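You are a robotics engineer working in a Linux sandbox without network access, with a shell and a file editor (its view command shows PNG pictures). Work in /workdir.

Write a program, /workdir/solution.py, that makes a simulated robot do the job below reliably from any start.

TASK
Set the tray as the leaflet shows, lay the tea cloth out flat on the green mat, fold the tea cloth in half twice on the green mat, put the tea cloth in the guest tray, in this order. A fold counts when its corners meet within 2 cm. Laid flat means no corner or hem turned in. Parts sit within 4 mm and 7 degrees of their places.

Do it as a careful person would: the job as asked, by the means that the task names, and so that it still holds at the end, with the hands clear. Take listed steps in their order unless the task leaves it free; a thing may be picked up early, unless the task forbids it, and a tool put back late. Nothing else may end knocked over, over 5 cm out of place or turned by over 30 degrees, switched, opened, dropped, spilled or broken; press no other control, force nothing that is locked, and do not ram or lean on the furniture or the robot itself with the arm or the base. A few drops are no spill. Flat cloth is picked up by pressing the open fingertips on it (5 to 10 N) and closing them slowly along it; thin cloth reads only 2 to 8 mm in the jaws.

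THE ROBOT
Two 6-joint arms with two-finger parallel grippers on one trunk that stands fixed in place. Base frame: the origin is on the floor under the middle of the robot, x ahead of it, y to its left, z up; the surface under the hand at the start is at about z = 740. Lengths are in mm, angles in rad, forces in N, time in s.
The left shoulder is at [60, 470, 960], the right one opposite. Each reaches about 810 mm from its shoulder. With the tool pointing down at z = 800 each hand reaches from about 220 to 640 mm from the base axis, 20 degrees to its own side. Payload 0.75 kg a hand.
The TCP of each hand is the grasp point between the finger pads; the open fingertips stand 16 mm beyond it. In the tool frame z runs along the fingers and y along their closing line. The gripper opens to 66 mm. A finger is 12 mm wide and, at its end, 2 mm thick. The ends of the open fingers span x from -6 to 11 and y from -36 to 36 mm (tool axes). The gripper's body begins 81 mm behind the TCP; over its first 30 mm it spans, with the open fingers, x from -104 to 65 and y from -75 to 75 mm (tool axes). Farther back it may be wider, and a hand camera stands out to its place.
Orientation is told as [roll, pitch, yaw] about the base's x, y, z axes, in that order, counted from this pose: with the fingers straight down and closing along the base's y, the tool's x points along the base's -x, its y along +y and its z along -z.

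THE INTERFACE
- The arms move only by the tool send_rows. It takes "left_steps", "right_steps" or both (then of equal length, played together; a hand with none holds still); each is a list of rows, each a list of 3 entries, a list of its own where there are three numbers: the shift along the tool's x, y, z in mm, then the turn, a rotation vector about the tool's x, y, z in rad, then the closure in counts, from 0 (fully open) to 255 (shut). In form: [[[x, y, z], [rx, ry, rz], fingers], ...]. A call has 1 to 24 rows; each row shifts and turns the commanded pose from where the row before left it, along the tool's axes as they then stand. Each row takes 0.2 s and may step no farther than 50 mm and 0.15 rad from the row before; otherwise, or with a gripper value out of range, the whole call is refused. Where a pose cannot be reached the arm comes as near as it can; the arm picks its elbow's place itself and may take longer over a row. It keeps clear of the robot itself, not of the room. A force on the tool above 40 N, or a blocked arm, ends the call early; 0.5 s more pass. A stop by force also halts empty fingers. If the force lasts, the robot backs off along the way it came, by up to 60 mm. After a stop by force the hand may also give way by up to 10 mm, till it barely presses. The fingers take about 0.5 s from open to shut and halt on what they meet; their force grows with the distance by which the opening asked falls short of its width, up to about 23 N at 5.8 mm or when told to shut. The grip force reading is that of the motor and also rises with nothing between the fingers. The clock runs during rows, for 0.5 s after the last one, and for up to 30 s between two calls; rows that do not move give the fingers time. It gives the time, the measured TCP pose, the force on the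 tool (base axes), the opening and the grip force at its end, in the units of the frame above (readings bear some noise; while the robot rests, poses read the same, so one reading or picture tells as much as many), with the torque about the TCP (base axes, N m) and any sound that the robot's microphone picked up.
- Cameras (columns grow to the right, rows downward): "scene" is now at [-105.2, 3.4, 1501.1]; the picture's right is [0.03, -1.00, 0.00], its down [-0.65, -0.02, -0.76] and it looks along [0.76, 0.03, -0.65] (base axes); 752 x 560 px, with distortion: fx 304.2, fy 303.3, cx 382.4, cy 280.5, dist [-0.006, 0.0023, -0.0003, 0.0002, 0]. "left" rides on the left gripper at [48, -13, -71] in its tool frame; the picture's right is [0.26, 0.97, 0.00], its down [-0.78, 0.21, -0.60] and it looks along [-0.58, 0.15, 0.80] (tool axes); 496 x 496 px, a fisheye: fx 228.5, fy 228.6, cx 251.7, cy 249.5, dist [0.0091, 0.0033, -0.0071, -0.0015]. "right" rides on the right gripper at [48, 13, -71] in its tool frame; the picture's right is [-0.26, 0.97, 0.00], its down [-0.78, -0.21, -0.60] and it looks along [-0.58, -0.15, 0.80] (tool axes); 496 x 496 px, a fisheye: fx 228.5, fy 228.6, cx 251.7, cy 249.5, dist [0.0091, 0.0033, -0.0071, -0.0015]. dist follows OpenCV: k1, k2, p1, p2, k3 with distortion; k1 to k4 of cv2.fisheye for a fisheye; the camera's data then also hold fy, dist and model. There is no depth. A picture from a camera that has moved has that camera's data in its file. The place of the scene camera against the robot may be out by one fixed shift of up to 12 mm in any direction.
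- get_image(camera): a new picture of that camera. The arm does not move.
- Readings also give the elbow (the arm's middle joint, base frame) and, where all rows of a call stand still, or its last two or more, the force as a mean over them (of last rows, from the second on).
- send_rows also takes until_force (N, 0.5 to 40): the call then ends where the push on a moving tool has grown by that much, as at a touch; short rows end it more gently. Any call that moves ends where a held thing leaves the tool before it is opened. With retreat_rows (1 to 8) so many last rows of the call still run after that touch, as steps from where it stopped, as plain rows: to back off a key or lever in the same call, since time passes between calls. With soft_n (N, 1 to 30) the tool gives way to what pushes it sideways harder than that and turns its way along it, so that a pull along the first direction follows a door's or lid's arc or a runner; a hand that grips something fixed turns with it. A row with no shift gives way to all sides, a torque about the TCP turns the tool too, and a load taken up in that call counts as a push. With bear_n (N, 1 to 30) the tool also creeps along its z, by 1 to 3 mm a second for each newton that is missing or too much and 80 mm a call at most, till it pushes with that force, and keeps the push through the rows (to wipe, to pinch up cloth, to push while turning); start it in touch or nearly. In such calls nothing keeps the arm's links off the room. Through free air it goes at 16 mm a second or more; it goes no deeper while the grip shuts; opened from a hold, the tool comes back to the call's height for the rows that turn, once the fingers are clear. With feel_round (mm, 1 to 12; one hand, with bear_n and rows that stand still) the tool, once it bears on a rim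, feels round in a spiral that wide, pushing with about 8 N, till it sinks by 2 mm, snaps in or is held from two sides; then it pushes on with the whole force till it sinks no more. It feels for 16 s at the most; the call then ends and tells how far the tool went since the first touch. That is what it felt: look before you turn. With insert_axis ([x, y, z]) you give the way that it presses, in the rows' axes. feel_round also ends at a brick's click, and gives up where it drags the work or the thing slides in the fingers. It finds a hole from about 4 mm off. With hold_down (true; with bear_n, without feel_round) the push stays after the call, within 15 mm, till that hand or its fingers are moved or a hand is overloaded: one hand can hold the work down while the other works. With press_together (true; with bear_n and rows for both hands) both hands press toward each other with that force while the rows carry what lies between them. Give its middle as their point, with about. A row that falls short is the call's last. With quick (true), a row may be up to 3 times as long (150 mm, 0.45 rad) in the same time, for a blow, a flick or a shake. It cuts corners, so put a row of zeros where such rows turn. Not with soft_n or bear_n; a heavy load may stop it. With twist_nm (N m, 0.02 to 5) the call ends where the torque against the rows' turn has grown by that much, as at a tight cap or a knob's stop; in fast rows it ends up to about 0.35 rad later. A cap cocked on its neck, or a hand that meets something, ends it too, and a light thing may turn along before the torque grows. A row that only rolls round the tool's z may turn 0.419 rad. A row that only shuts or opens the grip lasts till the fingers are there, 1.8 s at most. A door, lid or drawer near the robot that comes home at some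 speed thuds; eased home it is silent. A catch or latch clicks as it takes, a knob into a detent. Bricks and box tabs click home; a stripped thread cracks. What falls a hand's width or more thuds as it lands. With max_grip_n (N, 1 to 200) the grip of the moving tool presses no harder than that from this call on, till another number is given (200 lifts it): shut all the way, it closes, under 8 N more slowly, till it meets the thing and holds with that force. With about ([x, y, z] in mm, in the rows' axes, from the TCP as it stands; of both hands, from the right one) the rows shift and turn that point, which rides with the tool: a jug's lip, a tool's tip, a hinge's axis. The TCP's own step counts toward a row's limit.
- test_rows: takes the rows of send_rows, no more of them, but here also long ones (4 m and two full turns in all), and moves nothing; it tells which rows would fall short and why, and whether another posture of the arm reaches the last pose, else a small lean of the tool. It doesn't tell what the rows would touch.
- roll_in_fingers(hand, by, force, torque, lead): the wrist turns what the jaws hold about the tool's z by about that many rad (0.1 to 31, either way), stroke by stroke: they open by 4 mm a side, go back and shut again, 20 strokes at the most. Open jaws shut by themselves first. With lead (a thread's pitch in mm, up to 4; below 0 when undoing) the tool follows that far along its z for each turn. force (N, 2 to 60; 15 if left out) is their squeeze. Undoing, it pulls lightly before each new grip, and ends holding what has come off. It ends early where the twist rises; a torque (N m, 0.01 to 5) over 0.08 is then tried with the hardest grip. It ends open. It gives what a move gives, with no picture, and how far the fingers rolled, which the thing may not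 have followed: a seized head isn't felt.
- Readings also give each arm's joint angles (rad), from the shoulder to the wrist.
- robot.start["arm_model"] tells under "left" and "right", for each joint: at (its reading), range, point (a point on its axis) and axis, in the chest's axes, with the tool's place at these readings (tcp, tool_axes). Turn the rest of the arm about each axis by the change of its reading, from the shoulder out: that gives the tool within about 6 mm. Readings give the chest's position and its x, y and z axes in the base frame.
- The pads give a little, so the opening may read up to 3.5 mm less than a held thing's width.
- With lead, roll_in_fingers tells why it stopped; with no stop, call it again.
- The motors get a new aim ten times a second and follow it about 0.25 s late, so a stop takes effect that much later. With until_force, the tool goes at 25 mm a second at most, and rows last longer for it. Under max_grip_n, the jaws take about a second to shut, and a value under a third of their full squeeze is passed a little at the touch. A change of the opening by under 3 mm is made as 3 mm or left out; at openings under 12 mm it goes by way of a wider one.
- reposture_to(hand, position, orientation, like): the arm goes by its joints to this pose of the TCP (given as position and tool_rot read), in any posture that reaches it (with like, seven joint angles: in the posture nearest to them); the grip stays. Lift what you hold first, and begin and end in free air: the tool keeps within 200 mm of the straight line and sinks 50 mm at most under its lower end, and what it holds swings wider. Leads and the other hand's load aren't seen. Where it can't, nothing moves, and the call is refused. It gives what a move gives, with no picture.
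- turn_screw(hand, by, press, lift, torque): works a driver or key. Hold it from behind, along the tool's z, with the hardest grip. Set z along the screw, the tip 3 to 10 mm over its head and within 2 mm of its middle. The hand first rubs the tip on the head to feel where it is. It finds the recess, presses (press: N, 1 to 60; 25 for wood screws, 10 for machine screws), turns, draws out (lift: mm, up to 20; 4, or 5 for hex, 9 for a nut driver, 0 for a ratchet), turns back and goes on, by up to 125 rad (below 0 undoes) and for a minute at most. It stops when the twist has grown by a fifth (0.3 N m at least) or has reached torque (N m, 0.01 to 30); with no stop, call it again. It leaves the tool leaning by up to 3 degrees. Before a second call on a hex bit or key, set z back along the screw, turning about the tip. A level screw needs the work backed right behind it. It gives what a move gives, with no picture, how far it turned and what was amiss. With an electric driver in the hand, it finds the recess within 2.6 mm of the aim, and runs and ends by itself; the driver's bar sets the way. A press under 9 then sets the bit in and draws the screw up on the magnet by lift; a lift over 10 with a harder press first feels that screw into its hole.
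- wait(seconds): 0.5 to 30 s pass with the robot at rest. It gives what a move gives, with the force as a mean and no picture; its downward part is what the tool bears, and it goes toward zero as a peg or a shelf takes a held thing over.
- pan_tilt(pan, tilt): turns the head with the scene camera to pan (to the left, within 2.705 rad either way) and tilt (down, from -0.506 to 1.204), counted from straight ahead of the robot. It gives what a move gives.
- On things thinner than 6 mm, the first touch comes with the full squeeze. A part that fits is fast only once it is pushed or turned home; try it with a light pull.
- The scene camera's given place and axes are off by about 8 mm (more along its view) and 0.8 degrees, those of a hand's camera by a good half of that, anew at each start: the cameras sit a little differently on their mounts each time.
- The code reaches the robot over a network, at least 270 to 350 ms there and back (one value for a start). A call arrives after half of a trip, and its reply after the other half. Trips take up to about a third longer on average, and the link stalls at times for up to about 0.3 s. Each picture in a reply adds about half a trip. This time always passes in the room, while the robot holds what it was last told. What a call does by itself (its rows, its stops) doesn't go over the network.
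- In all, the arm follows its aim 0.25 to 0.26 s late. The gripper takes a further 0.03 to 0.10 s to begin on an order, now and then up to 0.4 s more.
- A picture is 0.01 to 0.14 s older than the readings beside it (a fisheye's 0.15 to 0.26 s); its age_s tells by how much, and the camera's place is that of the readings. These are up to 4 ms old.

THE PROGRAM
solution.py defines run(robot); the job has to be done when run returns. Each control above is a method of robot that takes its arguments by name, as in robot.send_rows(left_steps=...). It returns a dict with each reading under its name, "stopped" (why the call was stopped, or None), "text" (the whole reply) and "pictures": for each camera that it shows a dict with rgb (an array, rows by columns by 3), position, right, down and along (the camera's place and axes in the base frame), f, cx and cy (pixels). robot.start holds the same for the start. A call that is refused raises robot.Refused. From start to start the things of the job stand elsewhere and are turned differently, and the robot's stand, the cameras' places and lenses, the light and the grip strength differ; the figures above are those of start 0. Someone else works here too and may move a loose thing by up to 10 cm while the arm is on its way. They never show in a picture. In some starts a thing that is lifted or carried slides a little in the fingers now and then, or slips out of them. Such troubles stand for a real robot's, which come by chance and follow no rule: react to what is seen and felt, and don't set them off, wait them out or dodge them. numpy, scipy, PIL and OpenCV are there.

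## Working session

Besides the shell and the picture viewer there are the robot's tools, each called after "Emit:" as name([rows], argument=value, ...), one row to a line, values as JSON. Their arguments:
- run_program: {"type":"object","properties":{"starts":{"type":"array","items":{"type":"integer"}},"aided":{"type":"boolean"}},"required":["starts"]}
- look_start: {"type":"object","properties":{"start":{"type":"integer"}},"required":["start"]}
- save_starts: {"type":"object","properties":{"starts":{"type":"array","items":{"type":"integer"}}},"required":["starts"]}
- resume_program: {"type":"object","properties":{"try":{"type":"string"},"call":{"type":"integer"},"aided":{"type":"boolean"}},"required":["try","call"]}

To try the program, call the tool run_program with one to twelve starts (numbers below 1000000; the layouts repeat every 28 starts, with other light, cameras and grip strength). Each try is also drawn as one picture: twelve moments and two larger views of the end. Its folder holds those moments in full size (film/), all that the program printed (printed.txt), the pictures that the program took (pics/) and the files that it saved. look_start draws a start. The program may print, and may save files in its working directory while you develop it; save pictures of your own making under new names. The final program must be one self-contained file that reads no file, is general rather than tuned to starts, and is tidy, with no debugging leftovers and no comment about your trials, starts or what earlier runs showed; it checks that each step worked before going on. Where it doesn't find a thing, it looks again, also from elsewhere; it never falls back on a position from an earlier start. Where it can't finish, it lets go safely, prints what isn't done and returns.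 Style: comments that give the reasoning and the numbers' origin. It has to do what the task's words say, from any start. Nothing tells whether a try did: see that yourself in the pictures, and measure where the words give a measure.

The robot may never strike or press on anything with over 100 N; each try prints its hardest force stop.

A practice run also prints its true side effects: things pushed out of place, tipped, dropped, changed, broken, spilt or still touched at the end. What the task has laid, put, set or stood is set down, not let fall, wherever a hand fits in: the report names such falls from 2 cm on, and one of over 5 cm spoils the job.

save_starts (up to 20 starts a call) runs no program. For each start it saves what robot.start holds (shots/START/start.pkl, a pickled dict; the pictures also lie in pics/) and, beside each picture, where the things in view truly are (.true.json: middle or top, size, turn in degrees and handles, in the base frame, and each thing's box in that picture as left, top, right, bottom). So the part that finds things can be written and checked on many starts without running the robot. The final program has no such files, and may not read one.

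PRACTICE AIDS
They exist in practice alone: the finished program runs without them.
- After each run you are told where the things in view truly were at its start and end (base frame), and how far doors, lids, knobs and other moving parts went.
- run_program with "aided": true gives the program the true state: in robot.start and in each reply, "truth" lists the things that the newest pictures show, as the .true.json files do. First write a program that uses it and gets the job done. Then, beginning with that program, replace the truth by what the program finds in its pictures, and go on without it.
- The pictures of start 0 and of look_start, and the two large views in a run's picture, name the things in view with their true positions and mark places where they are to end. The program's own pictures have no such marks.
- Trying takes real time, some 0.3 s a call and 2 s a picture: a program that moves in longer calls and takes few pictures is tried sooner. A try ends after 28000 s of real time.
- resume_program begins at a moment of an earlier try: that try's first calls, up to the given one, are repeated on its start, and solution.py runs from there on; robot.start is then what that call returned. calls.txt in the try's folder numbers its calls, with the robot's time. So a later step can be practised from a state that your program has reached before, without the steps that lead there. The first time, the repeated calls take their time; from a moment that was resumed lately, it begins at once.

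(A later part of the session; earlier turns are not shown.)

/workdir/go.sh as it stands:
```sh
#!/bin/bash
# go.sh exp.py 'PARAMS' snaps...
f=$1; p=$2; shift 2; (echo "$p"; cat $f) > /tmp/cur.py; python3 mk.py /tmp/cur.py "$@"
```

```bash
cd /workdir; cat sm.py; for s in 30 54 29 37 50; do echo == $s; grep -E "^\[[0-9]+\] (>|SURVEY|trying)" runs/106_start$s/out.txt | cut -c1-150 | awk '{ if ($2=="SURVEY") printf "%s t%s a%s %s %s | ", $1,$5,$7,$8,$9; else print $0 }' | head -34; done
```

```text
"sm.py run [start]: short account"
import sys,glob,re
for d in sorted(glob.glob(f'runs/{sys.argv[1]}_start*'),key=lambda d:int(d.split('start')[1])):
    if len(sys.argv)>2 and d.split('start')[1] not in sys.argv[2].split(','): continue
    o=[]
    for l in open(d+'/out.txt'):
        m=re.match(r'\[(\d+)\] (.*)',l)
        if not m:
            if 'Error' in l or 'Trouble' in l: o.append('!!'+l.strip()[:70])
            continue
        n,t=m.groups(); w=t.split()
        if w[0]=='SURVEY':
            k=re.search(r'area (\S+) (lack (\S+)|box \d+ \d+) (\S+)',t); g=eval(t[t.rindex('['):])
            o.append('%s%s'%(k[4][1:] if k[4][0]=='0' else k[4],'/L'+k[3] if k[3] else '')+(str(g).replace(' ','') if w[1] in('second_fold','into_tray') else str(sorted(g)[:2]).replace(' ','') if w[1]=='first_fold' else '')+('@'+n if w[1] in ('first_fold','second_fold') else ''))
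        elif w[0]=='>': o.append({'hang_and_lay':'H'+''.join(x[0] for x in w[2:4]),'stroke':'s','out_of_basket':'B','draw_out':'D','first_fold':'F1','second_fold':'F2','into_tray':'T','turn_strip':'TU','recover':'R(%s@%s)'%(' '.join(w[2:])[-38:],n)}.get(w[1],w[1]))
        elif w[0] in('strip','packet') and w[1]=='None': o.append('no-'+w[0])
        elif w[0] in('DONE','real'): o.append(t)
    print(d[5:],' '.join(o))
== 30
[31] t50 a0.29 box 167 | [31] > out_of_basket
[47] t95 a0.44 box 198 | [47] > draw_out True
[67] t144 a0.58 box 279 | [70] > make_room (np.float64(-114.49355238664148), np.float64(193.50644761335852)) [386.  300.    0.1]
[72] t160 a0.58 box 292 | [72] > hang_and_lay True True {'left': [260.0, 61.0], 'right': [490.0, -102.0]}
[97] t224 a0.78 lack 7.8 | [104] > stroke {'left': ([304.0, 179.0], [-16.0, 22.0]), 'right': ([510.0, -78.0], [41.0, -10.0])}
[106] t247 a0.88 lack 3.9 | [111] > stroke {'left': ([543.0, 196.0], [8.0, 4.0]), 'right': ([321.0, -72.0], [-24.0, -18.0])}
[113] t267 a0.89 lack 3.5 | [118] > stroke {'left': ([319.0, 182.0], [-1.0, 20.0]), 'right': ([328.0, -42.0], [1.0, -20.0])}
[120] t288 a0.91 lack 2.5 | [125] > stroke {'left': ([430.0, 191.0], [-0.0, 16.0]), 'right': ([437.0, -43.0], [0.0, -16.0])}
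[127] t308 a0.92 lack 2.1 | [133] > stroke {'left': ([365.0, 189.0], [-0.0, 13.0]), 'right': ([372.0, -50.0], [0.0, -13.0])}
[135] t329 a0.93 lack 1.9 | [140] > stroke {'left': ([342.0, 183.0], [-0.0, 13.0]), 'right': ([349.0, -57.0], [0.0, -13.0])}
[142] t348 a0.93 lack 2.0 | [142] > hang_and_lay True True {'left': [277.0, -101.0], 'right': [564.0, -90.0]}
[169] t412 a0.89 lack 3.5 | [175] > stroke {'left': ([294.0, 165.0], [-19.0, 21.0]), 'right': ([555.0, -64.0], [9.0, -7.0])}
[177] t434 a0.88 lack 3.7 | [179] > recover an arm fell short of its aim
[179] trying again: an arm fell short of its aim
[182] > recover an arm fell short of its aim
[182] trying again: an arm fell short of its aim
[186] t456 a0.88 lack 3.7 | [186] > recover the hands would touch each other
[186] trying again: the hands would touch each other
[190] t462 a0.88 lack 3.7 | [192] > recover an arm fell short of its aim
[192] trying again: an arm fell short of its aim
[197] t481 a0.88 lack 3.7 | [197] > recover the hands would touch each other
[197] trying again: the hands would touch each other
[201] t487 a0.88 lack 3.7 | [203] > recover an arm fell short of its aim
[203] trying again: an arm fell short of its aim
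[208] t505 a0.88 lack 3.7 | [218] > stroke {'left': ([538.0, 146.0], [25.0, 2.0]), 'right': ([323.0, 133.0], [-25.0, -2.0])}
[219] > recover an arm fell short of its aim
[219] trying again: an arm fell short of its aim
[222] > recover a move was stopped in row 1 (left hand): the arm was blocked (arm near the other arm)
[222] trying again: a move was stopped in row 1 (left hand): the arm was blocked (arm near the other arm)
[227] t541 a0.89 lack 3.5 | [234] > stroke {'left': ([294.0, 171.0], [-7.0, 17.0]), 'right': ([558.0, -60.0], [7.0, -11.0])}
[236] t564 a0.88 lack 3.6 | [240] > stroke {'left': ([556.0, 208.0], [8.0, -2.0]), 'right': ([297.0, -51.0], [-1.0, -27.0])}
[242] t583 a0.90 lack 2.8 | [249] > stroke {'left': ([300.0, 165.0], [-10.0, 22.0]), 'right': ([559.0, -61.0], [10.0, -11.0])}
[251] t606 a0.92 lack 2.2 | [258] > stroke {'left': ([300.0, 169.0], [-7.0, 14.0]), 'right': ([568.0, -60.0], [6.0, -11.0])}
[260] t629 a0.90 lack 3.0 | [265] > stroke {'left': ([336.0, 139.0], [-7.0, 16.0]), 'right': ([568.0, -59.0], [6.0, -11.0])}
== 54
[30] t46 a0.29 box 165 | [30] > out_of_basket
[46] t94 a0.56 box 274 | [46] > hang_and_lay True True {'left': [249.0, 46.0], 'right': [471.0, -124.0]}
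[67] t148 a0.82 lack 6.3 | [71] > stroke {'left': ([370.0, 57.0], [2.0, 32.0]), 'right': ([359.0, -142.0], [-2.0, -32.0])}
[73] t167 a0.85 lack 5.0 | [80] > stroke {'left': ([420.0, 48.0], [-0.0, 26.0]), 'right': ([420.0, -164.0], [0.0, -26.0])}
[82] t189 a0.87 box 303 | [82] > hang_and_lay True True {'left': [596.0, 73.0], 'right': [296.0, 73.0]}
[102] t244 a0.95 lack 1.4 | [109] > stroke {'left': ([367.0, 76.0], [0.0, 12.0]), 'right': ([358.0, -164.0], [-0.0, -12.0])}
[111] t265 a0.97 lack 0.8 | [111] > first_fold
[128] > recover the fold line could not be pinched evenly
[128] trying again: the fold line could not be pinched evenly
[132] t309 a0.83 box 276 | [132] > hang_and_lay True True {'left': [347.0, 95.0], 'right': [324.0, -203.0]}
[153] t370 a0.93 lack 1.9 | [157] > stroke {'left': ([330.0, 75.0], [-9.0, 9.0]), 'right': ([586.0, -175.0], [18.0, -3.0])}
[159] t388 a0.97 lack 0.5 | [159] > first_fold
[184] > recover a move was refused: row 1 steps farther than a row can; nothing moved
[184] trying again: a move was refused: row 1 steps farther than a row can; nothing moved
[190] t457 a0.48 box 309 | [190] > hang_and_lay True True {'left': [282.0, -199.0], 'right': [582.0, -185.0]}
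[218] t541 a0.91 lack 4.2 | [225] > stroke {'left': ([569.0, 92.0], [35.0, 2.0]), 'right': ([374.0, 83.0], [-35.0, -2.0])}
[228] t565 a0.92 box 305 | [228] > hang_and_lay False True {'left': [603.0, 103.0], 'right': [595.0, -189.0]}
[249] t629 a0.89 lack 4.9 | [254] > stroke {'left': ([376.0, 69.0], [-34.0, 10.0]), 'right': ([624.0, -145.0], [7.0, -38.0])}
[256] t649 a0.90 lack 3.7 | [260] > stroke {'left': ([351.0, 71.0], [-13.0, 5.0]), 'right': ([608.0, -155.0], [19.0, -27.0])}
[262] t668 a0.86 lack 4.5 | [270] > stroke {'left': ([603.0, 53.0], [8.0, 25.0]), 'right': ([376.0, -200.0], [-17.0, -7.0])}
[272] t692 a0.91 lack 3.1 | == 29
[30] t48 a0.29 box 166 | [30] > out_of_basket
[47] t100 a0.57 box 280 | [47] > hang_and_lay True True {'left': [255.0, 48.0], 'right': [483.0, -128.0]}
[71] t162 a0.89 lack 3.3 | [77] > stroke {'left': ([576.0, 92.0], [15.0, 3.0]), 'right': ([354.0, -181.0], [-25.0, -8.0])}
[79] t184 a0.96 lack 1.3 | [85] > stroke {'left': ([323.0, 79.0], [-5.0, 9.0]), 'right': ([579.0, -178.0], [13.0, -4.0])}
[87] t205 a0.97 lack 0.5 | [87] > first_fold
[107] > recover a move was refused: row 1 steps farther than a row can; nothing moved
[107] trying again: a move was refused: row 1 steps farther than a row can; nothing moved
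[113] t261 a0.21 box 301 | [113] > draw_out False
[128] t300 a0.30 box 289 | [128] > draw_out False
[147] t348 a0.33 box 298 | [147] > draw_out False
[162] t388 a0.32 box 302 | [162] > hang_and_lay True True {'left': [276.0, -170.0], 'right': [549.0, -157.0]}
[202] t486 a0.47 box 183 | [202] > hang_and_lay True True {'left': [322.0, 44.0], 'right': [341.0, -184.0]}
[229] t557 a0.38 box 167 | [229] > hang_and_lay True False {'left': [286.0, 41.0], 'right': [367.0, -239.0]}
[250] > recover a move was stopped in row 5 (left hand): the force on the tool passed its limit at 40 N (the readings are from after the stop)
[250] trying again: a move was stopped in row 5 (left hand): the force on the tool passed its limit at 40 N (the readings are from after the stop)
[254] t622 a0.29 box 177 | [254] > hang_and_lay True True {'left': [318.0, 100.0], 'right': [310.0, -162.0]}
[276] t681 a0.31 box 190 | == 37
[30] t49 a0.28 box 166 | [30] > out_of_basket
[51] t99 a0.63 box 284 | [51] > hang_and_lay True True {'left': [240.0, 135.0], 'right': [472.0, -34.0]}
[75] t161 a0.86 lack 4.6 | [81] > stroke {'left': ([338.0, 110.0], [-12.0, 22.0]), 'right': ([560.0, -144.0], [28.0, -6.0])}
[83] t183 a0.89 lack 3.4 | [89] > stroke {'left': ([580.0, 121.0], [12.0, 8.0]), 'right': ([329.0, -113.0], [-14.0, -20.0])}
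[91] t204 a0.97 lack 0.7 | [91] > first_fold
[109] > recover a move was refused: row 1 steps farther than a row can; nothing moved
[109] trying again: a move was refused: row 1 steps farther than a row can; nothing moved
[116] t266 a0.49 box 316 | [116] > hang_and_lay True True {'left': [574.0, 37.0], 'right': [262.0, 35.0]}
[127] > recover a move was stopped in row 4 (right hand): the held thing left the tool
[127] trying again: a move was stopped in row 4 (right hand): the held thing left the tool
[131] t301 a0.47 box 307 | [131] > hang_and_lay True True {'left': [266.0, -93.0], 'right': [570.0, -85.0]}
[157] t363 a0.32 box 121 | [157] > hang_and_lay False True {'left': [411.0, 160.0], 'right': [455.0, -121.0]}
[179] t422 a0.57 box 196 | [179] > hang_and_lay True True {'left': [408.0, 101.0], 'right': [504.0, -181.0]}
[198] t482 a0.88 lack 4.0 | [204] > stroke {'left': ([341.0, 131.0], [-20.0, 15.0]), 'right': ([592.0, -107.0], [13.0, -6.0])}
[206] t504 a0.96 lack 1.0 | [206] > first_fold
[227] > recover a move was refused: row 1 steps farther than a row can; nothing moved
[227] trying again: a move was refused: row 1 steps farther than a row can; nothing moved
[234] t570 a0.47 box 310 | [234] > hang_and_lay True True {'left': [255.0, -108.0], 'right': [558.0, -85.0]}
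[255] t632 a0.44 box 194 | [255] > hang_and_lay False True {'left': [509.0, -18.0], 'right': [307.0, -132.0]}
[277] t692 a0.80 box 301 | == 50
[30] t48 a0.29 box 166 | [30] > out_of_basket
[47] t103 a0.61 box 284 | [47] > hang_and_lay True True {'left': [235.0, 127.0], 'right': [480.0, -23.0]}
[70] t165 a0.91 lack 2.6 | [76] > stroke {'left': ([336.0, 145.0], [-15.0, 9.0]), 'right': ([573.0, -125.0], [11.0, -3.0])}
[78] t186 a0.94 lack 1.3 | [82] > stroke {'left': ([352.0, 131.0], [-0.0, 11.0]), 'right': ([357.0, -111.0], [0.0, -11.0])}
[84] t203 a0.96 lack 0.7 | [84] > first_fold
[105] > recover a move was refused: row 1 steps farther than a row can; nothing moved
[105] trying again: a move was refused: row 1 steps farther than a row can; nothing moved
[112] t267 a0.49 box 317 | [112] > hang_and_lay True True {'left': [252.0, -103.0], 'right': [552.0, -86.0]}
[135] t331 a0.26 box 106 | [135] > hang_and_lay False True {'left': [441.0, 156.0], 'right': [417.0, -138.0]}
[159] > recover a corner of the tea cloth could not be pinched
[159] trying again: a corner of the tea cloth could not be pinched
[164] t387 a0.28 box 116 | [164] > hang_and_lay False True {'left': [435.0, 168.0], 'right': [441.0, -111.0]}
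[184] t445 a0.39 box 134 | [184] > hang_and_lay True True {'left': [511.0, 180.0], 'right': [514.0, -102.0]}
[206] t509 a0.37 box 137 | [206] > hang_and_lay False True {'left': [414.0, 149.0], 'right': [432.0, -140.0]}
[230] t570 a0.61 box 212 | [230] > hang_and_lay True True {'left': [405.0, 106.0], 'right': [498.0, -175.0]}
[251] t632 a0.90 lack 3.1 | [258] > stroke {'left': ([343.0, 137.0], [-21.0, 13.0]), 'right': ([580.0, -115.0], [18.0, -11.0])}
[260] t655 a0.95 lack 0.8 | [260] > first_fold
[279] > recover a move was refused: row 1 steps farther than a row can; nothing moved
[279] trying again: a move was refused: row 1 steps farther than a row can; nothing moved
[286] t717 a0.46 box 311 | 
```

```bash
cd /workdir && ls src && wc -l src/*.py && cat b.sh && cat exp/e62.py && cat exp/common2.py
```

```text
10_geometry.py
20_pictures.py
30_calibration.py
40_arms.py
50_room.py
60_seeing_parts.py
65_setting.py
70_seeing_cloth.py
80_cloth.py
82_spreading.py
84_folding.py
86_cloth.py
   155 src/10_geometry.py
   162 src/20_pictures.py
   194 src/30_calibration.py
   327 src/40_arms.py
   121 src/50_room.py
   126 src/60_seeing_parts.py
   323 src/65_setting.py
   137 src/70_seeing_cloth.py
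   264 src/80_cloth.py
   278 src/82_spreading.py
   243 src/84_folding.py
   116 src/86_cloth.py
  2446 total
#!/bin/bash
# b.sh eNN 'PARAMS' snaps...
e=$1; p=$2; shift 2; cat exp/common2.py exp/$e.py > /tmp/e.py; ./go.sh /tmp/e.py "$p" "$@" 2>&1 | tail -3; python3 -m pyflakes solution.py 2>/dev/null | grep -i undefined

@harness
def run(robot):
    lay=layout(robot); A=Arms(robot); calibrate(A); P('layout',lay,'t',A.reply['time'])
    if lay in (0,3,10,11,15,23):
        J=setting(A); J.set_tray(); A.park(); A.look('scene')
        P('DONE',A.reply['time'],{p.name:((tp(A,p.name)[0]-J.seat_of(p)[0]).round(1).tolist(),tp(A,p.name)[1]) for p in PARTS}); return
    J=job(A); t=A.calibration.value['tray']
    J.room.put('mug',np.r_[world(t,[103,-50]),0],(60,60),860.,30.); J.room.put('bowl',np.r_[world(t,[103,50]),0],(60,60),780.,30.)
    J.fold_and_stow(); P('DONE',gaps(),local(J.tray,J.survey().place)-COMPARTMENT)
def tc(A,tag,pics=()):
    A.look('scene'); LOG[-1][1]['survey']=tag; t=truth('tea cloth'); C=tomine(A,t['own_corners'])
    P(tag,[A.pose(h)[0].round().astype(int).tolist() for h in HANDS],[A.opening[h] for h in HANDS],C.round().astype(int).tolist(),gaps()[:4],t['top_z'])
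    for h in pics: A.look(h)
    return C
def scoop_axes(yaw,tilt):
    "fingers swung toward yaw, closing in that plane; camera on the right of yaw... "
    return tool_axes(yaw-np.pi/2,tilt,yaw)
def scoop_pose(xy,z,yaw,tilt,w):
    R=scoop_axes(yaw,tilt); up=R[:,1]*np.sign(R[2,1]); return at(xy,z)+up*w/2,R
def tp(A,name):
    t=truth(name); c=tomine(A,t['centre']); c[2]=t['foot_top_z'][0]; return c,t['tilt'],t['foot_top_z'][1]
def ptraced(name):
    def f(self,*a,**k):
        P('>',name,'t',int(self.arms.reply['time']),*[x.name if isinstance(x,Part) else x for x in a if isinstance(x,(str,Part,Trouble))])
        if self.arms.reply['time']>globals().get('LIMIT',1e9): raise TimeoutError
        return getattr(Setting,name)(self,*a,**k)
    return f
_measure=Part.measure
def measure(part,view,spot,rise=1.0,lean=0.02):
    r=_measure(part,view,spot,rise,lean); LOG[-1][1]['survey']=part.name; LOG[-1][1]['guess']=spot; LOG[-1][1]['mode']=(rise,lean); c,tilt,top=tp(ARMS[0],part.name); c[2]=(c[2]+top-part.height)/2
    P('measure',part.name,(rise,lean),'true',c,'tilt',tilt,'guess',spot-c,'seen',r and (r[0]-c,round(np.degrees(r[1]))),part.inliers)
    if FALLBACK and norm(c-spot)<20 and (r is None or (norm(r[0]-c)>(5 if rise>1 else 4) or lean>.1)): return c,np.radians(tilt)
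    return r
FALLBACK=False
Part.measure=measure; ARMS=[]
class DevS(Setting):
    def survey(J,part):
        Setting.survey(J,part); P('survey',{p.name:((s-tp(J.arms,p.name)[0]).round().tolist(),tp(J.arms,p.name)[1]) for p,s in J.spots.items()}); snap(J.arms,things=J.room.things,spots={p.name:s for p,s in J.spots.items()},done=[p.name for p in J.done])
    def check_grip(J,hand,part):
        A=J.arms; A.look(hand); p,R=A.pose(hand); c,tilt,top=tp(A,part.name); P('grip',hand,A.opening[hand],'tilt %.2f'%np.arccos(-R[2,2]),'in hand',(c-p)@R,'part',c,tilt); Setting.check_grip(J,hand,part)
    def release(J,hand,part,spot):
        A=J.arms; A.look(hand); c,tilt,top=tp(A,part.name); P('release',hand,'F',A.force[hand],'off',c-spot,tilt,top); Setting.release(J,hand,part,spot)
for n in ('recover','relay','seat','take','carry'): setattr(DevS,n,ptraced(n))
def setting(A,extra={}):
    ARMS[:]=[A]; room=Room(); room.put('tray',A.calibration.value['tray'],TRAY_SIZE,TRAY_TOP); room.things.update(extra.get('things',{})); J=DevS(A,room); byname={p.name:p for p in PARTS}
    J.spots={byname[n]:s for n,s in extra.get('spots',{}).items()}; J.done=[byname[n] for n in extra.get('done',[])]; return J
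def layout(robot):
    c=[t for t in robot.start['truth'] if t['name']=='bamboo basket']
    return min(BASKETS,key=lambda k:norm(np.array(BASKETS[k])-c[0]['centre'][:2])) if c else 7
BASKETS={0:(418,321),1:(386,236),2:(368,294),3:(369,230),4:(385,255),5:(374,207),6:(383,272),8:(382,160),9:(378,328),10:(401,279),11:(394,220),12:(373,202),13:(379,234),14:(394,307),15:(348,253),16:(390,286),17:(387,272),18:(399,380),19:(368,185),20:(394,311),21:(380,235),22:(363,362),23:(356,79),24:(383,172),25:(348,158),26:(367,235),27:(422,222)}
```

```bash
cd /workdir && cat src/86_cloth.py && cat src/84_folding.py
```

```text
# ------------------------------------------------- the cloth from start to end
# A packet's place has its x from the second crease to the open edges.

PACKET_TOP = 4.0                    # four layers under a fingertip
EDGE_GRIP, EDGE_DEPTH = 50.0, 38.0  # the opening astride an edge, and how far in the inner finger stands


class Cloth(Folding):

    def packet(self, shape, yaw):
        """The place, near that yaw, of a cloth that lies neatly folded twice; else None."""
        self.measured = shape.size, shape.area / HALF ** 2
        if (abs(shape.size - 157) < 22).all() and shape.area > 0.85 * HALF ** 2:
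            return np.r_[shape.place[:2], yaw + wrap(shape.place[2] - yaw, np.pi / 2)]
        return None

    def compartment(self):
        """The packet's place in the tray."""
        return np.r_[world(self.tray, COMPARTMENT), self.tray[2] + np.pi / 2]

    def in_tray(self, shape):
        return (abs(local(self.compartment(), shape.outline)) < COMPARTMENT_SIZE / 2 + 4).all()

    def slide_packet(self, place, goal):
        """Press the open fingertips on its middle and take it along: the layers cling to each other."""
        shares = np.linspace(0, 1, 7)[:, None]
        places = place + np.minimum(shares * [2, 2, 1], 1) * (goal - place)
        for hand, twist in product(HANDS[::-1], np.array([0, -0.5, 0.5, 1]) * np.pi):
            path = [self.touching(hand, step[:2], step[2] + twist, FULL_OPEN) for step in places]
            if all(path) and np.ptp([self.arms.joints(hand, pose)[5] for pose in path]) < 2.5:
                break
        else:
            raise Trouble("there is no room to move the folded cloth")
        start = path[0][0] + PACKET_TOP * UP, path[0][1]
        self.come_over({hand: (start[0] + 35 * UP, start[1])}, FULL_OPEN)
        height = PACKET_TOP + self.bear_down({hand: start}, PINCH_FORCE)[hand]
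        self.arms.move({hand: [(point + height * UP, axes) for point, axes in path]}, SLOW, free=False)
        self.back_off([hand])

    def pinch_crease(self, place):
        """Pinch the middle of the second crease, which wraps all layers. The inner finger stays and pins
        them; the outer one is rolled down to the mat and sweeps the edge up. Returns the pose."""
        arms, inward = self.arms, heading(place[2])

        def astride(edge):
            pose = self.touching("right", edge + (EDGE_DEPTH - EDGE_GRIP / 2) * inward, place[2] - np.pi / 2, EDGE_GRIP)
            if pose is None:
                raise Trouble("there is no room to pinch the folded cloth")
            return pose

        def rolled(opening, height):
            roll = turn(at(-left_of(inward), 0.0) * PACKET_TOP / max(opening, 20.0))
            return {"right": (point + at((EDGE_GRIP - opening) / 2 * inward, height), roll @ axes)}

        point, axes = astride(world(place, [-HALF / 2, 0]))
        near = self.close_up({"right": (point + PACKET_TOP * UP, axes)}, 70.0, 200.0)["right"]
        if near is None:
            raise Trouble("the folded cloth is not where it was")
        point, axes = astride(near.inside(world(place, [-HALF / 2, 0]), inward, 0.0))
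        self.come_over(rolled(EDGE_GRIP, 30.0), EDGE_GRIP)
        height = self.bear_down(rolled(EDGE_GRIP, 1.0), PINCH_FORCE + 2)["right"]
        arms.move(rolled(14.0, 1.0 + height), 2.8, (EDGE_GRIP, 14.0), free=False)
        arms.grip(["right"], [0, 0])
        point = rolled(14.0, 20.0)["right"][0]
        arms.move({"right": (point, axes)}, SLOW)
        self.note("tab")
        if arms.opening["right"] < 2.8:
            raise Trouble("the folded cloth could not be pinched")
        return point, axes

    def into_tray(self, place):
        """Draw the packet over the rim with its crease ahead. Lifted clear, it would fall open."""
        arms, box = self.arms, self.compartment()
        start, axes = self.pinch_crease(place)
        axes = about_z(wrap(box[2] - place[2])) @ axes
        first = local(box, start)[0]
        arms.move({"right": [arms.swung("right", at(world(box, [x, 0]), TABLE + height),
                                        turn(at(-lean * left_of(heading(box[2])), 0.0)) @ axes)
                             for x, height, lean in ((first - 20, 35, -0.1), *STOW)]}, 10)
        self.note("stowed")
        self.let_go(["right"])

    def fold_and_stow(self):
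        """Each round takes the next step and looks at what came of it. A fold that has gone awry is
        opened again by laying the cloth out anew."""
        yaw = None      # of the packet, once there is one
        for _ in range(ROUNDS):
            try:
                if yaw is None:
                    self.second_fold(self.first_fold(self.spread()))
                    yaw = 0.0
                shape = self.survey()
                place, box = self.packet(shape, yaw), self.compartment()
                if place is None:
                    yaw = None
                    raise Trouble("the tea cloth is not folded neatly")
                if self.in_tray(shape):
                    return
                along, across = local(box, place[:2])
                if along < HALF / 2:
                    self.slide_packet(place, box - np.r_[8 * heading(box[2]), 0])
                elif abs(across) > 15 or abs(box[2] - place[2]) > 0.15:
                    # As it turns, its corners reach out by 110 mm and must pass the rim.
                    self.slide_packet(place, np.r_[world(box, [max(along, TRAY_SIZE[1] / 2 + 125), 0]), box[2]])
                    yaw = box[2]
                else:
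                    self.into_tray(place)
            except Trouble as trouble:
                self.recover(trouble)
        raise Trouble("the tea cloth is not folded and in the tray")


ROUNDS = 20
STOW = ((95, 48, -0.2), (0, 42, -0.2), (-60, 20, -0.2))


# ----------------------------------------------------------------- folding
# A strip's or a packet's place has its x from the first crease to the hems. The crease
# lies toward the robot, so the strip runs from right to left.

HALF = CLOTH / 2
LOWEST_LEAN = 0.73      # leaning further, a gripper's body would meet the table
FOLD_GRIP = 49.0        # the cloth buckles in steps of a sixth of 100 mm; this takes three of them
FOLD_HANG = HALF - 16   # what hangs below the fingertips from a pinched fold line
FOLD_INSET = 17.0       # from an edge to the middle of the 12 mm wide fingertips
STRIP = np.array([HALF, CLOTH])


def outline_of(place, size):
    """Points round a rectangle."""
    corners = rectangle(place, size)
    return np.linspace(corners, np.roll(corners, -1, 0), 6, endpoint=False).reshape(-1, 2)


def on_crease(lean, over):
    """The left hand's axes at a strip's crease, in the strip's axes, with the cloth turned over by that angle."""
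    return about_y(-lean) @ tool_axes(np.pi / 2 + over)


def on_hems(lean, over):
    """The same for the right hand at the strip's end, slanted toward the crease."""
    lean = np.pi / 2 - (np.pi / 2 - lean) * np.cos(over)    # it stays above the cloth, whichever face is up
    return turn([-over, 0, 0]) @ tool_axes(SLANT + np.pi, lean, SLANT + np.pi / 2)


class Folding(Spreading):
    bias = dict.fromkeys(HANDS, 0.0)    # how far beyond the middle the fold line is pinched

    # ---- the first fold
    # Carried corner to corner, so stiff a cloth buckles into a Z. So the hands pinch the fold line
    # itself and lift it: both halves then hang side by side, equally long, and are laid down together.

    def fold_line(self, tips):
        """The pinches at the middles of the two side hems, whose ends are tips[hand], near one first."""
        poses = {}
        for hand, (near, far) in tips.items():
            inward = left_of(unit(far - near)) * -SIDE[hand]
            poses[hand] = self.touching(hand, (near + far) / 2 + FOLD_INSET * inward, bearing(inward), FOLD_GRIP)
        if not all(poses.values()):
            raise Trouble("there is no room to pinch the fold line")
        return poses

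    def see_tips(self, view, ends, within):
        """Those corners anew, from a hand's own camera: the outline's ends along their hem."""
        tips = []
        for end, other in zip(ends, ends[::-1]):
            shape = Shape.seen(view, end, 130.0, scale=0.5, least_area=800)
            corner = shape and shape.nearest(end, within)
            if not corner:
                raise Trouble("a corner of the tea cloth is not where it was")
            way = unit(end - other)
            tips.append(corner.point + way * ((shape.outmost(way, corner.point, 9) - corner.point) @ way))
        return np.array(tips)

    def pinch_fold_line(self, shape):
        """Pinch the middles of both side hems. Returns the poses."""
        arms = self.arms
        tips = np.array([corner.tip for corner in shape.square()])
        tips = {"left": tips[[3, 2]], "right": tips[[0, 1]]}
        self.come_over({hand: arms.swung(hand, point + 120 * UP, axes) for hand, (point, axes) in self.fold_line(tips).items()}, FULL_OPEN)
        arms.grip(HANDS, [FULL_OPEN])
        views = {hand: arms.look(hand) for hand in HANDS}
        tips = {hand: self.see_tips(views[hand], ends, 25) for hand, ends in tips.items()}
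        poses = self.fold_line({hand: ends + self.bias[hand] * unit(ends[1] - ends[0]) for hand, ends in tips.items()})
        for hand, (point, axes) in poses.items():      # the hem is seldom quite straight
            near = Shape.seen(views[hand], point, 130.0, scale=0.5, least_area=800)
            if near:
                poses[hand] = at(near.inside(point[:2], heading(yaw_of(axes)), FOLD_INSET), point[2]), axes
        # A pinch that has taken one step of the cloth too many reads over 8 mm.
        if not self.pinch(poses, FOLD_GRIP, 48.0, within=1.8) and max(arms.opening.values()) < 5:
            # If the crease has formed a step beside the middle, one half looks some 25 mm the longer.
            arms.grip(HANDS, [0])
            drawn = {hand: self.see_tips(arms.look(hand), ends + 0.1 * (ends[::-1] - ends), 35) for hand, ends in tips.items()}
            longer = {hand: np.diff(norm(ends - arms.pose(hand)[0][:2]))[0] for hand, ends in drawn.items()}
            print(longer)
            if max(map(abs, longer.values())) < 15:
                return poses
            self.bias = {hand: 3.0 * np.sign(longer[hand]) * (abs(longer[hand]) >= 15) for hand in HANDS}
        self.bear_down(poses, PINCH_FORCE - 1)
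        arms.glide(HANDS, np.linspace(14, FULL_OPEN, 9))
        raise Trouble("the fold line could not be pinched evenly")

    def hanging(self, place, span, stations):
        """The hands' paths with the fold line; the stations are like those of LAY."""
        paths = {hand: [] for hand in HANDS}
        for ahead, aside, height, twist, *leans in stations:
            middle = np.r_[world(place, [TAB - HALF / 2 + ahead, aside]), place[2] + twist]
            for hand, lean, over in zip(HANDS, leans, (0.0, np.pi)):
                tilt = CREASE_TILT[hand] * min(leans[0] / 0.7, 1)
                axes = about_z(middle[2]) @ turn([tilt, 0, 0]) @ on_crease(lean, over)
                paths[hand].append(self.arms.swung(hand, at(world(middle, [0, -SIDE[hand] * span / 2]), TABLE + height), axes))
        if not all(paths["left"] + paths["right"]):
            raise Trouble("the hands can't reach where the strip has to go")
        return paths

    def first_fold(self, shape):
        arms, place = self.arms, self.strip_place()
        *middle, angle, span = Pair(arms, self.room, self.pinch_fold_line(shape)).start
        # Straight up first, so that both halves are drawn in alike.
        lifted = np.r_[local(place, middle) + [HALF / 2 - TAB, 0], 165, wrap(angle + np.pi / 2 - place[2]), 0, 0]
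        arms.move(self.hanging(place, span, [lifted]), 14)
        self.note("lifted")
        arms.move(self.hanging(place, span, np.linspace(lifted, LAY[0], 5)[1:]), STEADY)
        arms.grip(HANDS, [0] * 3)       # the swinging dies away
        arms.move(self.hanging(place, span, LAY[1:]), 10)
        # By now the halves cling to each other, and the far hand is at the end of its reach.
        arms.grip(["right"], [32.0])
        arms.shift(["right"], lambda axes: (16 * UP, [0, -25, 50], [0, -130, 110]), 14)
        arms.park(["right"])
        arms.move({"left": self.leaning("left", at(world(place, [TAB - HALF / 2 + 16, -span / 2]), TABLE + 18),
                                        lambda lean: about_z(place[2]) @ on_crease(lean, 0.0), LOWEST_LEAN)}, 10)
        self.note("laid")
        return place

    def strip_place(self):
        """Where the strip is laid: pointing at the robot, with its hems toward the tray."""
        low, high = self.free_width()
        return np.array([min(TURNED_X, self.mat[0] + 40),
                         max(np.clip(high - 160, -130, -100), min(low + 82, -60)), -np.pi / 2])

    def leaning(self, hand, point, axes_at, lean):
        """The pose at point with as much of that lean as there is room for."""
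        for lean in np.arange(lean, -0.01, -0.08):
            pose = self.arms.swung(hand, point, axes_at(lean))
            if self.fits(hand, pose, 14.0):
                return pose
        raise Trouble("the %s hand can't reach where the cloth has to go" % hand)

    def strip(self, shape):
        """The place of a cloth that lies neatly folded once; else None."""
        place = shape.place + [0, 0, 0 if shape.size[0] < shape.size[1] else -np.pi / 2]
        place[2] = wrap(place[2] + np.pi / 4, np.pi) - np.pi / 4
        corners = [shape.nearest(point, 25) for point in rectangle(place, STRIP)]
        if not all(corners):
            return None
        # Hems that miss each other by 20 mm make the strip 20 mm longer or 10 mm wider.
        tips = local(place, [corner.tip for corner in corners])
        widths, lengths = tips[[1, 2], 0] - tips[[0, 3], 0], tips[[3, 2], 1] - tips[[0, 1], 1]
        self.measured = widths, lengths
        return place if (abs(widths - 149) < 13).all() and (abs(lengths - 300) < 17).all() else None

    # ---- the second fold
    # Two layers that hang free splay apart, and a pinch from above often misses the lower one. So the
    # strip is turned to point at the robot; the hands take its near end by the faces and turn it over
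    # like a page, while the far end stays on the mat.

    def take_corners(self, place):
        """The left hand raises the crease's end over the strip. The end's edge then stands as a straight
        spike on the hems' corners, and the right hand shuts sideways on both of them."""
        arms, axes = self.arms, about_z(place[2])
        point = arms.pose("left")[0]
        arms.move({"left": [self.leaning("left", point + axes @ way, lambda lean: axes @ on_crease(lean, over), lean)
                            for way, lean, over in RAISE]}, SLOW)
        self.note("raised")
        tip = world(place, np.array([HALF / 2, -HALF]) + DRAWN_IN)
        axes = tool_axes(place[2] + np.pi / 2 + SPIKE_YAW, SPIKE_TILT)
        along = about_z(place[2])[:, 1]
        for deeper in (0.0, 7.0, 14.0):
            self.come_over({"right": arms.swung("right", at(tip, TABLE + 60) + about_z(place[2]) @ [15, -15, 0], axes)}, FULL_OPEN)
            arms.grip(["right"], [FULL_OPEN])
            near = Shape.seen(arms.look("right"), tip, 160.0, TABLE + 4, 0.5, 500)
            if near is None:
                raise Trouble("the hems' corners are not to be seen")
            tip = at(near.outmost(heading(place[2] - 1.0), tip, 50), TABLE + 4)
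            edge = unit(arms.pose("left")[0] - FOLD_INSET * along - tip)
            grip = tip + SPIKE_GRIP[0] * edge + (SPIKE_GRIP[1] + deeper) * along
            path = [arms.swung("right", grip - back * along + rise * UP, axes)
                    for back, rise in ((42 + deeper, 14), (36 + deeper, 2), (0, 0))]
            if not all(pose and self.room.clearance(pose, FULL_OPEN, ["deck", "tray"]) > 2 for pose in path):
                raise Trouble("there is no room to grip the hems' corners")
            arms.move({"right": path}, SLOW)
            self.note("under")
            arms.glide(["right"], np.linspace(FULL_OPEN, 14, 6)[1:])
            arms.grip(["right"], [0, 0])
            self.note("shut")
            if arms.opening["right"] > 2.05:        # one layer alone reads under 2 mm
                return
            arms.glide(["right"], np.linspace(14, FULL_OPEN, 6))
            arms.move({"right": path[1::-1]}, SLOW)
        raise Trouble("the hems' corners could not be gripped together")

    def note(self, tag):
        pass

    def page(self, foot, span, stations):
        """The hands' paths with the strip's end. foot is the place of the other end. A station is the
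        fingertips' distance from that, their height, and the angle by which the end has turned over."""
        paths = {hand: [] for hand in HANDS}
        for distance, height, angle in stations:
            left, right = at(world(foot, [[HEMS_INSET - span, -distance], [HEMS_INSET, -distance]]), TABLE + height)
            # The left wrist's range ends short of the half turn.
            paths["left"].append(self.leaning("left", left, lambda lean: about_z(foot[2]) @ on_crease(lean, min(angle, 2.65)),
                                              LOWEST_LEAN + 0.35 * np.sin(angle)))
            paths["right"].append(self.leaning("right", right, lambda lean: about_z(foot[2]) @ on_hems(lean, angle), LOWEST_LEAN))
        return paths

    def second_fold(self, place):
        arms, yaw = self.arms, place[2]
        self.take_corners(place)
        # Lifting draws the far end in to where the hands reach it.
        span = norm(arms.pose("left")[0] - arms.pose("right")[0]) - 2
        foot = np.r_[world(place, [0, HALF]), yaw]
        goal = np.array([max(FOOT_X, self.mat[0] - MAT_SIZE[0] / 2 + HALF + 15), *place[1:]])
        up = [self.page(foot, span, [(270, 80, 0.5)]), self.page(goal, span, LIFTED)]
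        arms.move({hand: up[0][hand] + up[1][hand] for hand in HANDS}, SLOW)
        foot = self.see_foot(goal)
        shares = np.array([0.0, 0.22, 0.44, 0.6, 0.78, 0.89, 1.0]) * np.pi / 2
        stations = np.c_[HALF + 5 - (HALF + 5 - END_TAB) * np.sin(shares), 10 + 114 * np.cos(shares), np.pi / 2 + shares]
        arms.move(self.page(foot, span, stations), SLOW)
        self.slip_off(HANDS)

    def see_foot(self, foot):
        """The place of the strip's far end, which lies about at foot."""
        self.arms.grip(HANDS, [0])
        shape = Shape.seen(self.arms.look("scene"), foot[:2], 320.0, least_area=3000)
        if shape is None:
            raise Trouble("the strip's far end is not to be seen")
        out, along = heading(foot[2]), left_of(heading(foot[2]))
        crease, hems = (shape.outmost(s * out + along, world(foot, [s * HALF / 2, 0]), 80) for s in (-1, 1))
        if abs(norm(hems - crease) - HALF) > 30:
            raise Trouble("the strip's far end does not lie flat")
        return np.r_[(hems + crease) / 2, bearing(hems - crease)]


TURNED_X = 475.0
TAB = 16.0
CREASE_TILT = {"left": 0.2, "right": 0.55}
LAY = np.array([[175, -15, 175, 0, 1.0, 0.35], [175, -15, 152, 0, 1.0, 0.35], [146, -15, 137, 0, 1.0, 0.35], [116, -15, 123, 0, 1.0, 0.35],
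                [88, -15, 106, 0, 0.92, 0.3], [62, -12, 87, 0, 0.82, 0.2], [46, -6, 70, 0, 0.75, 0.1], [34, 0, 50, 0, 0.7, 0.0]])
FOOT_X = 450.0
RAISE = (((5, 6, 30), 0.85, 0.1), ((36, 25, 92), 1.0, 0.2))
DRAWN_IN = np.array([-20.0, -3.0])      # how the corners move when the crease is raised
SLANT = 0.5
LIFTED = ((175, 110, 0.9), (170, 145, 1.3))
END_TAB = 40.0
HEMS_INSET = 48.0
SPIKE_YAW, SPIKE_TILT, SPIKE_GRIP = 0.25, 0.7, (19.0, 20.0)
```

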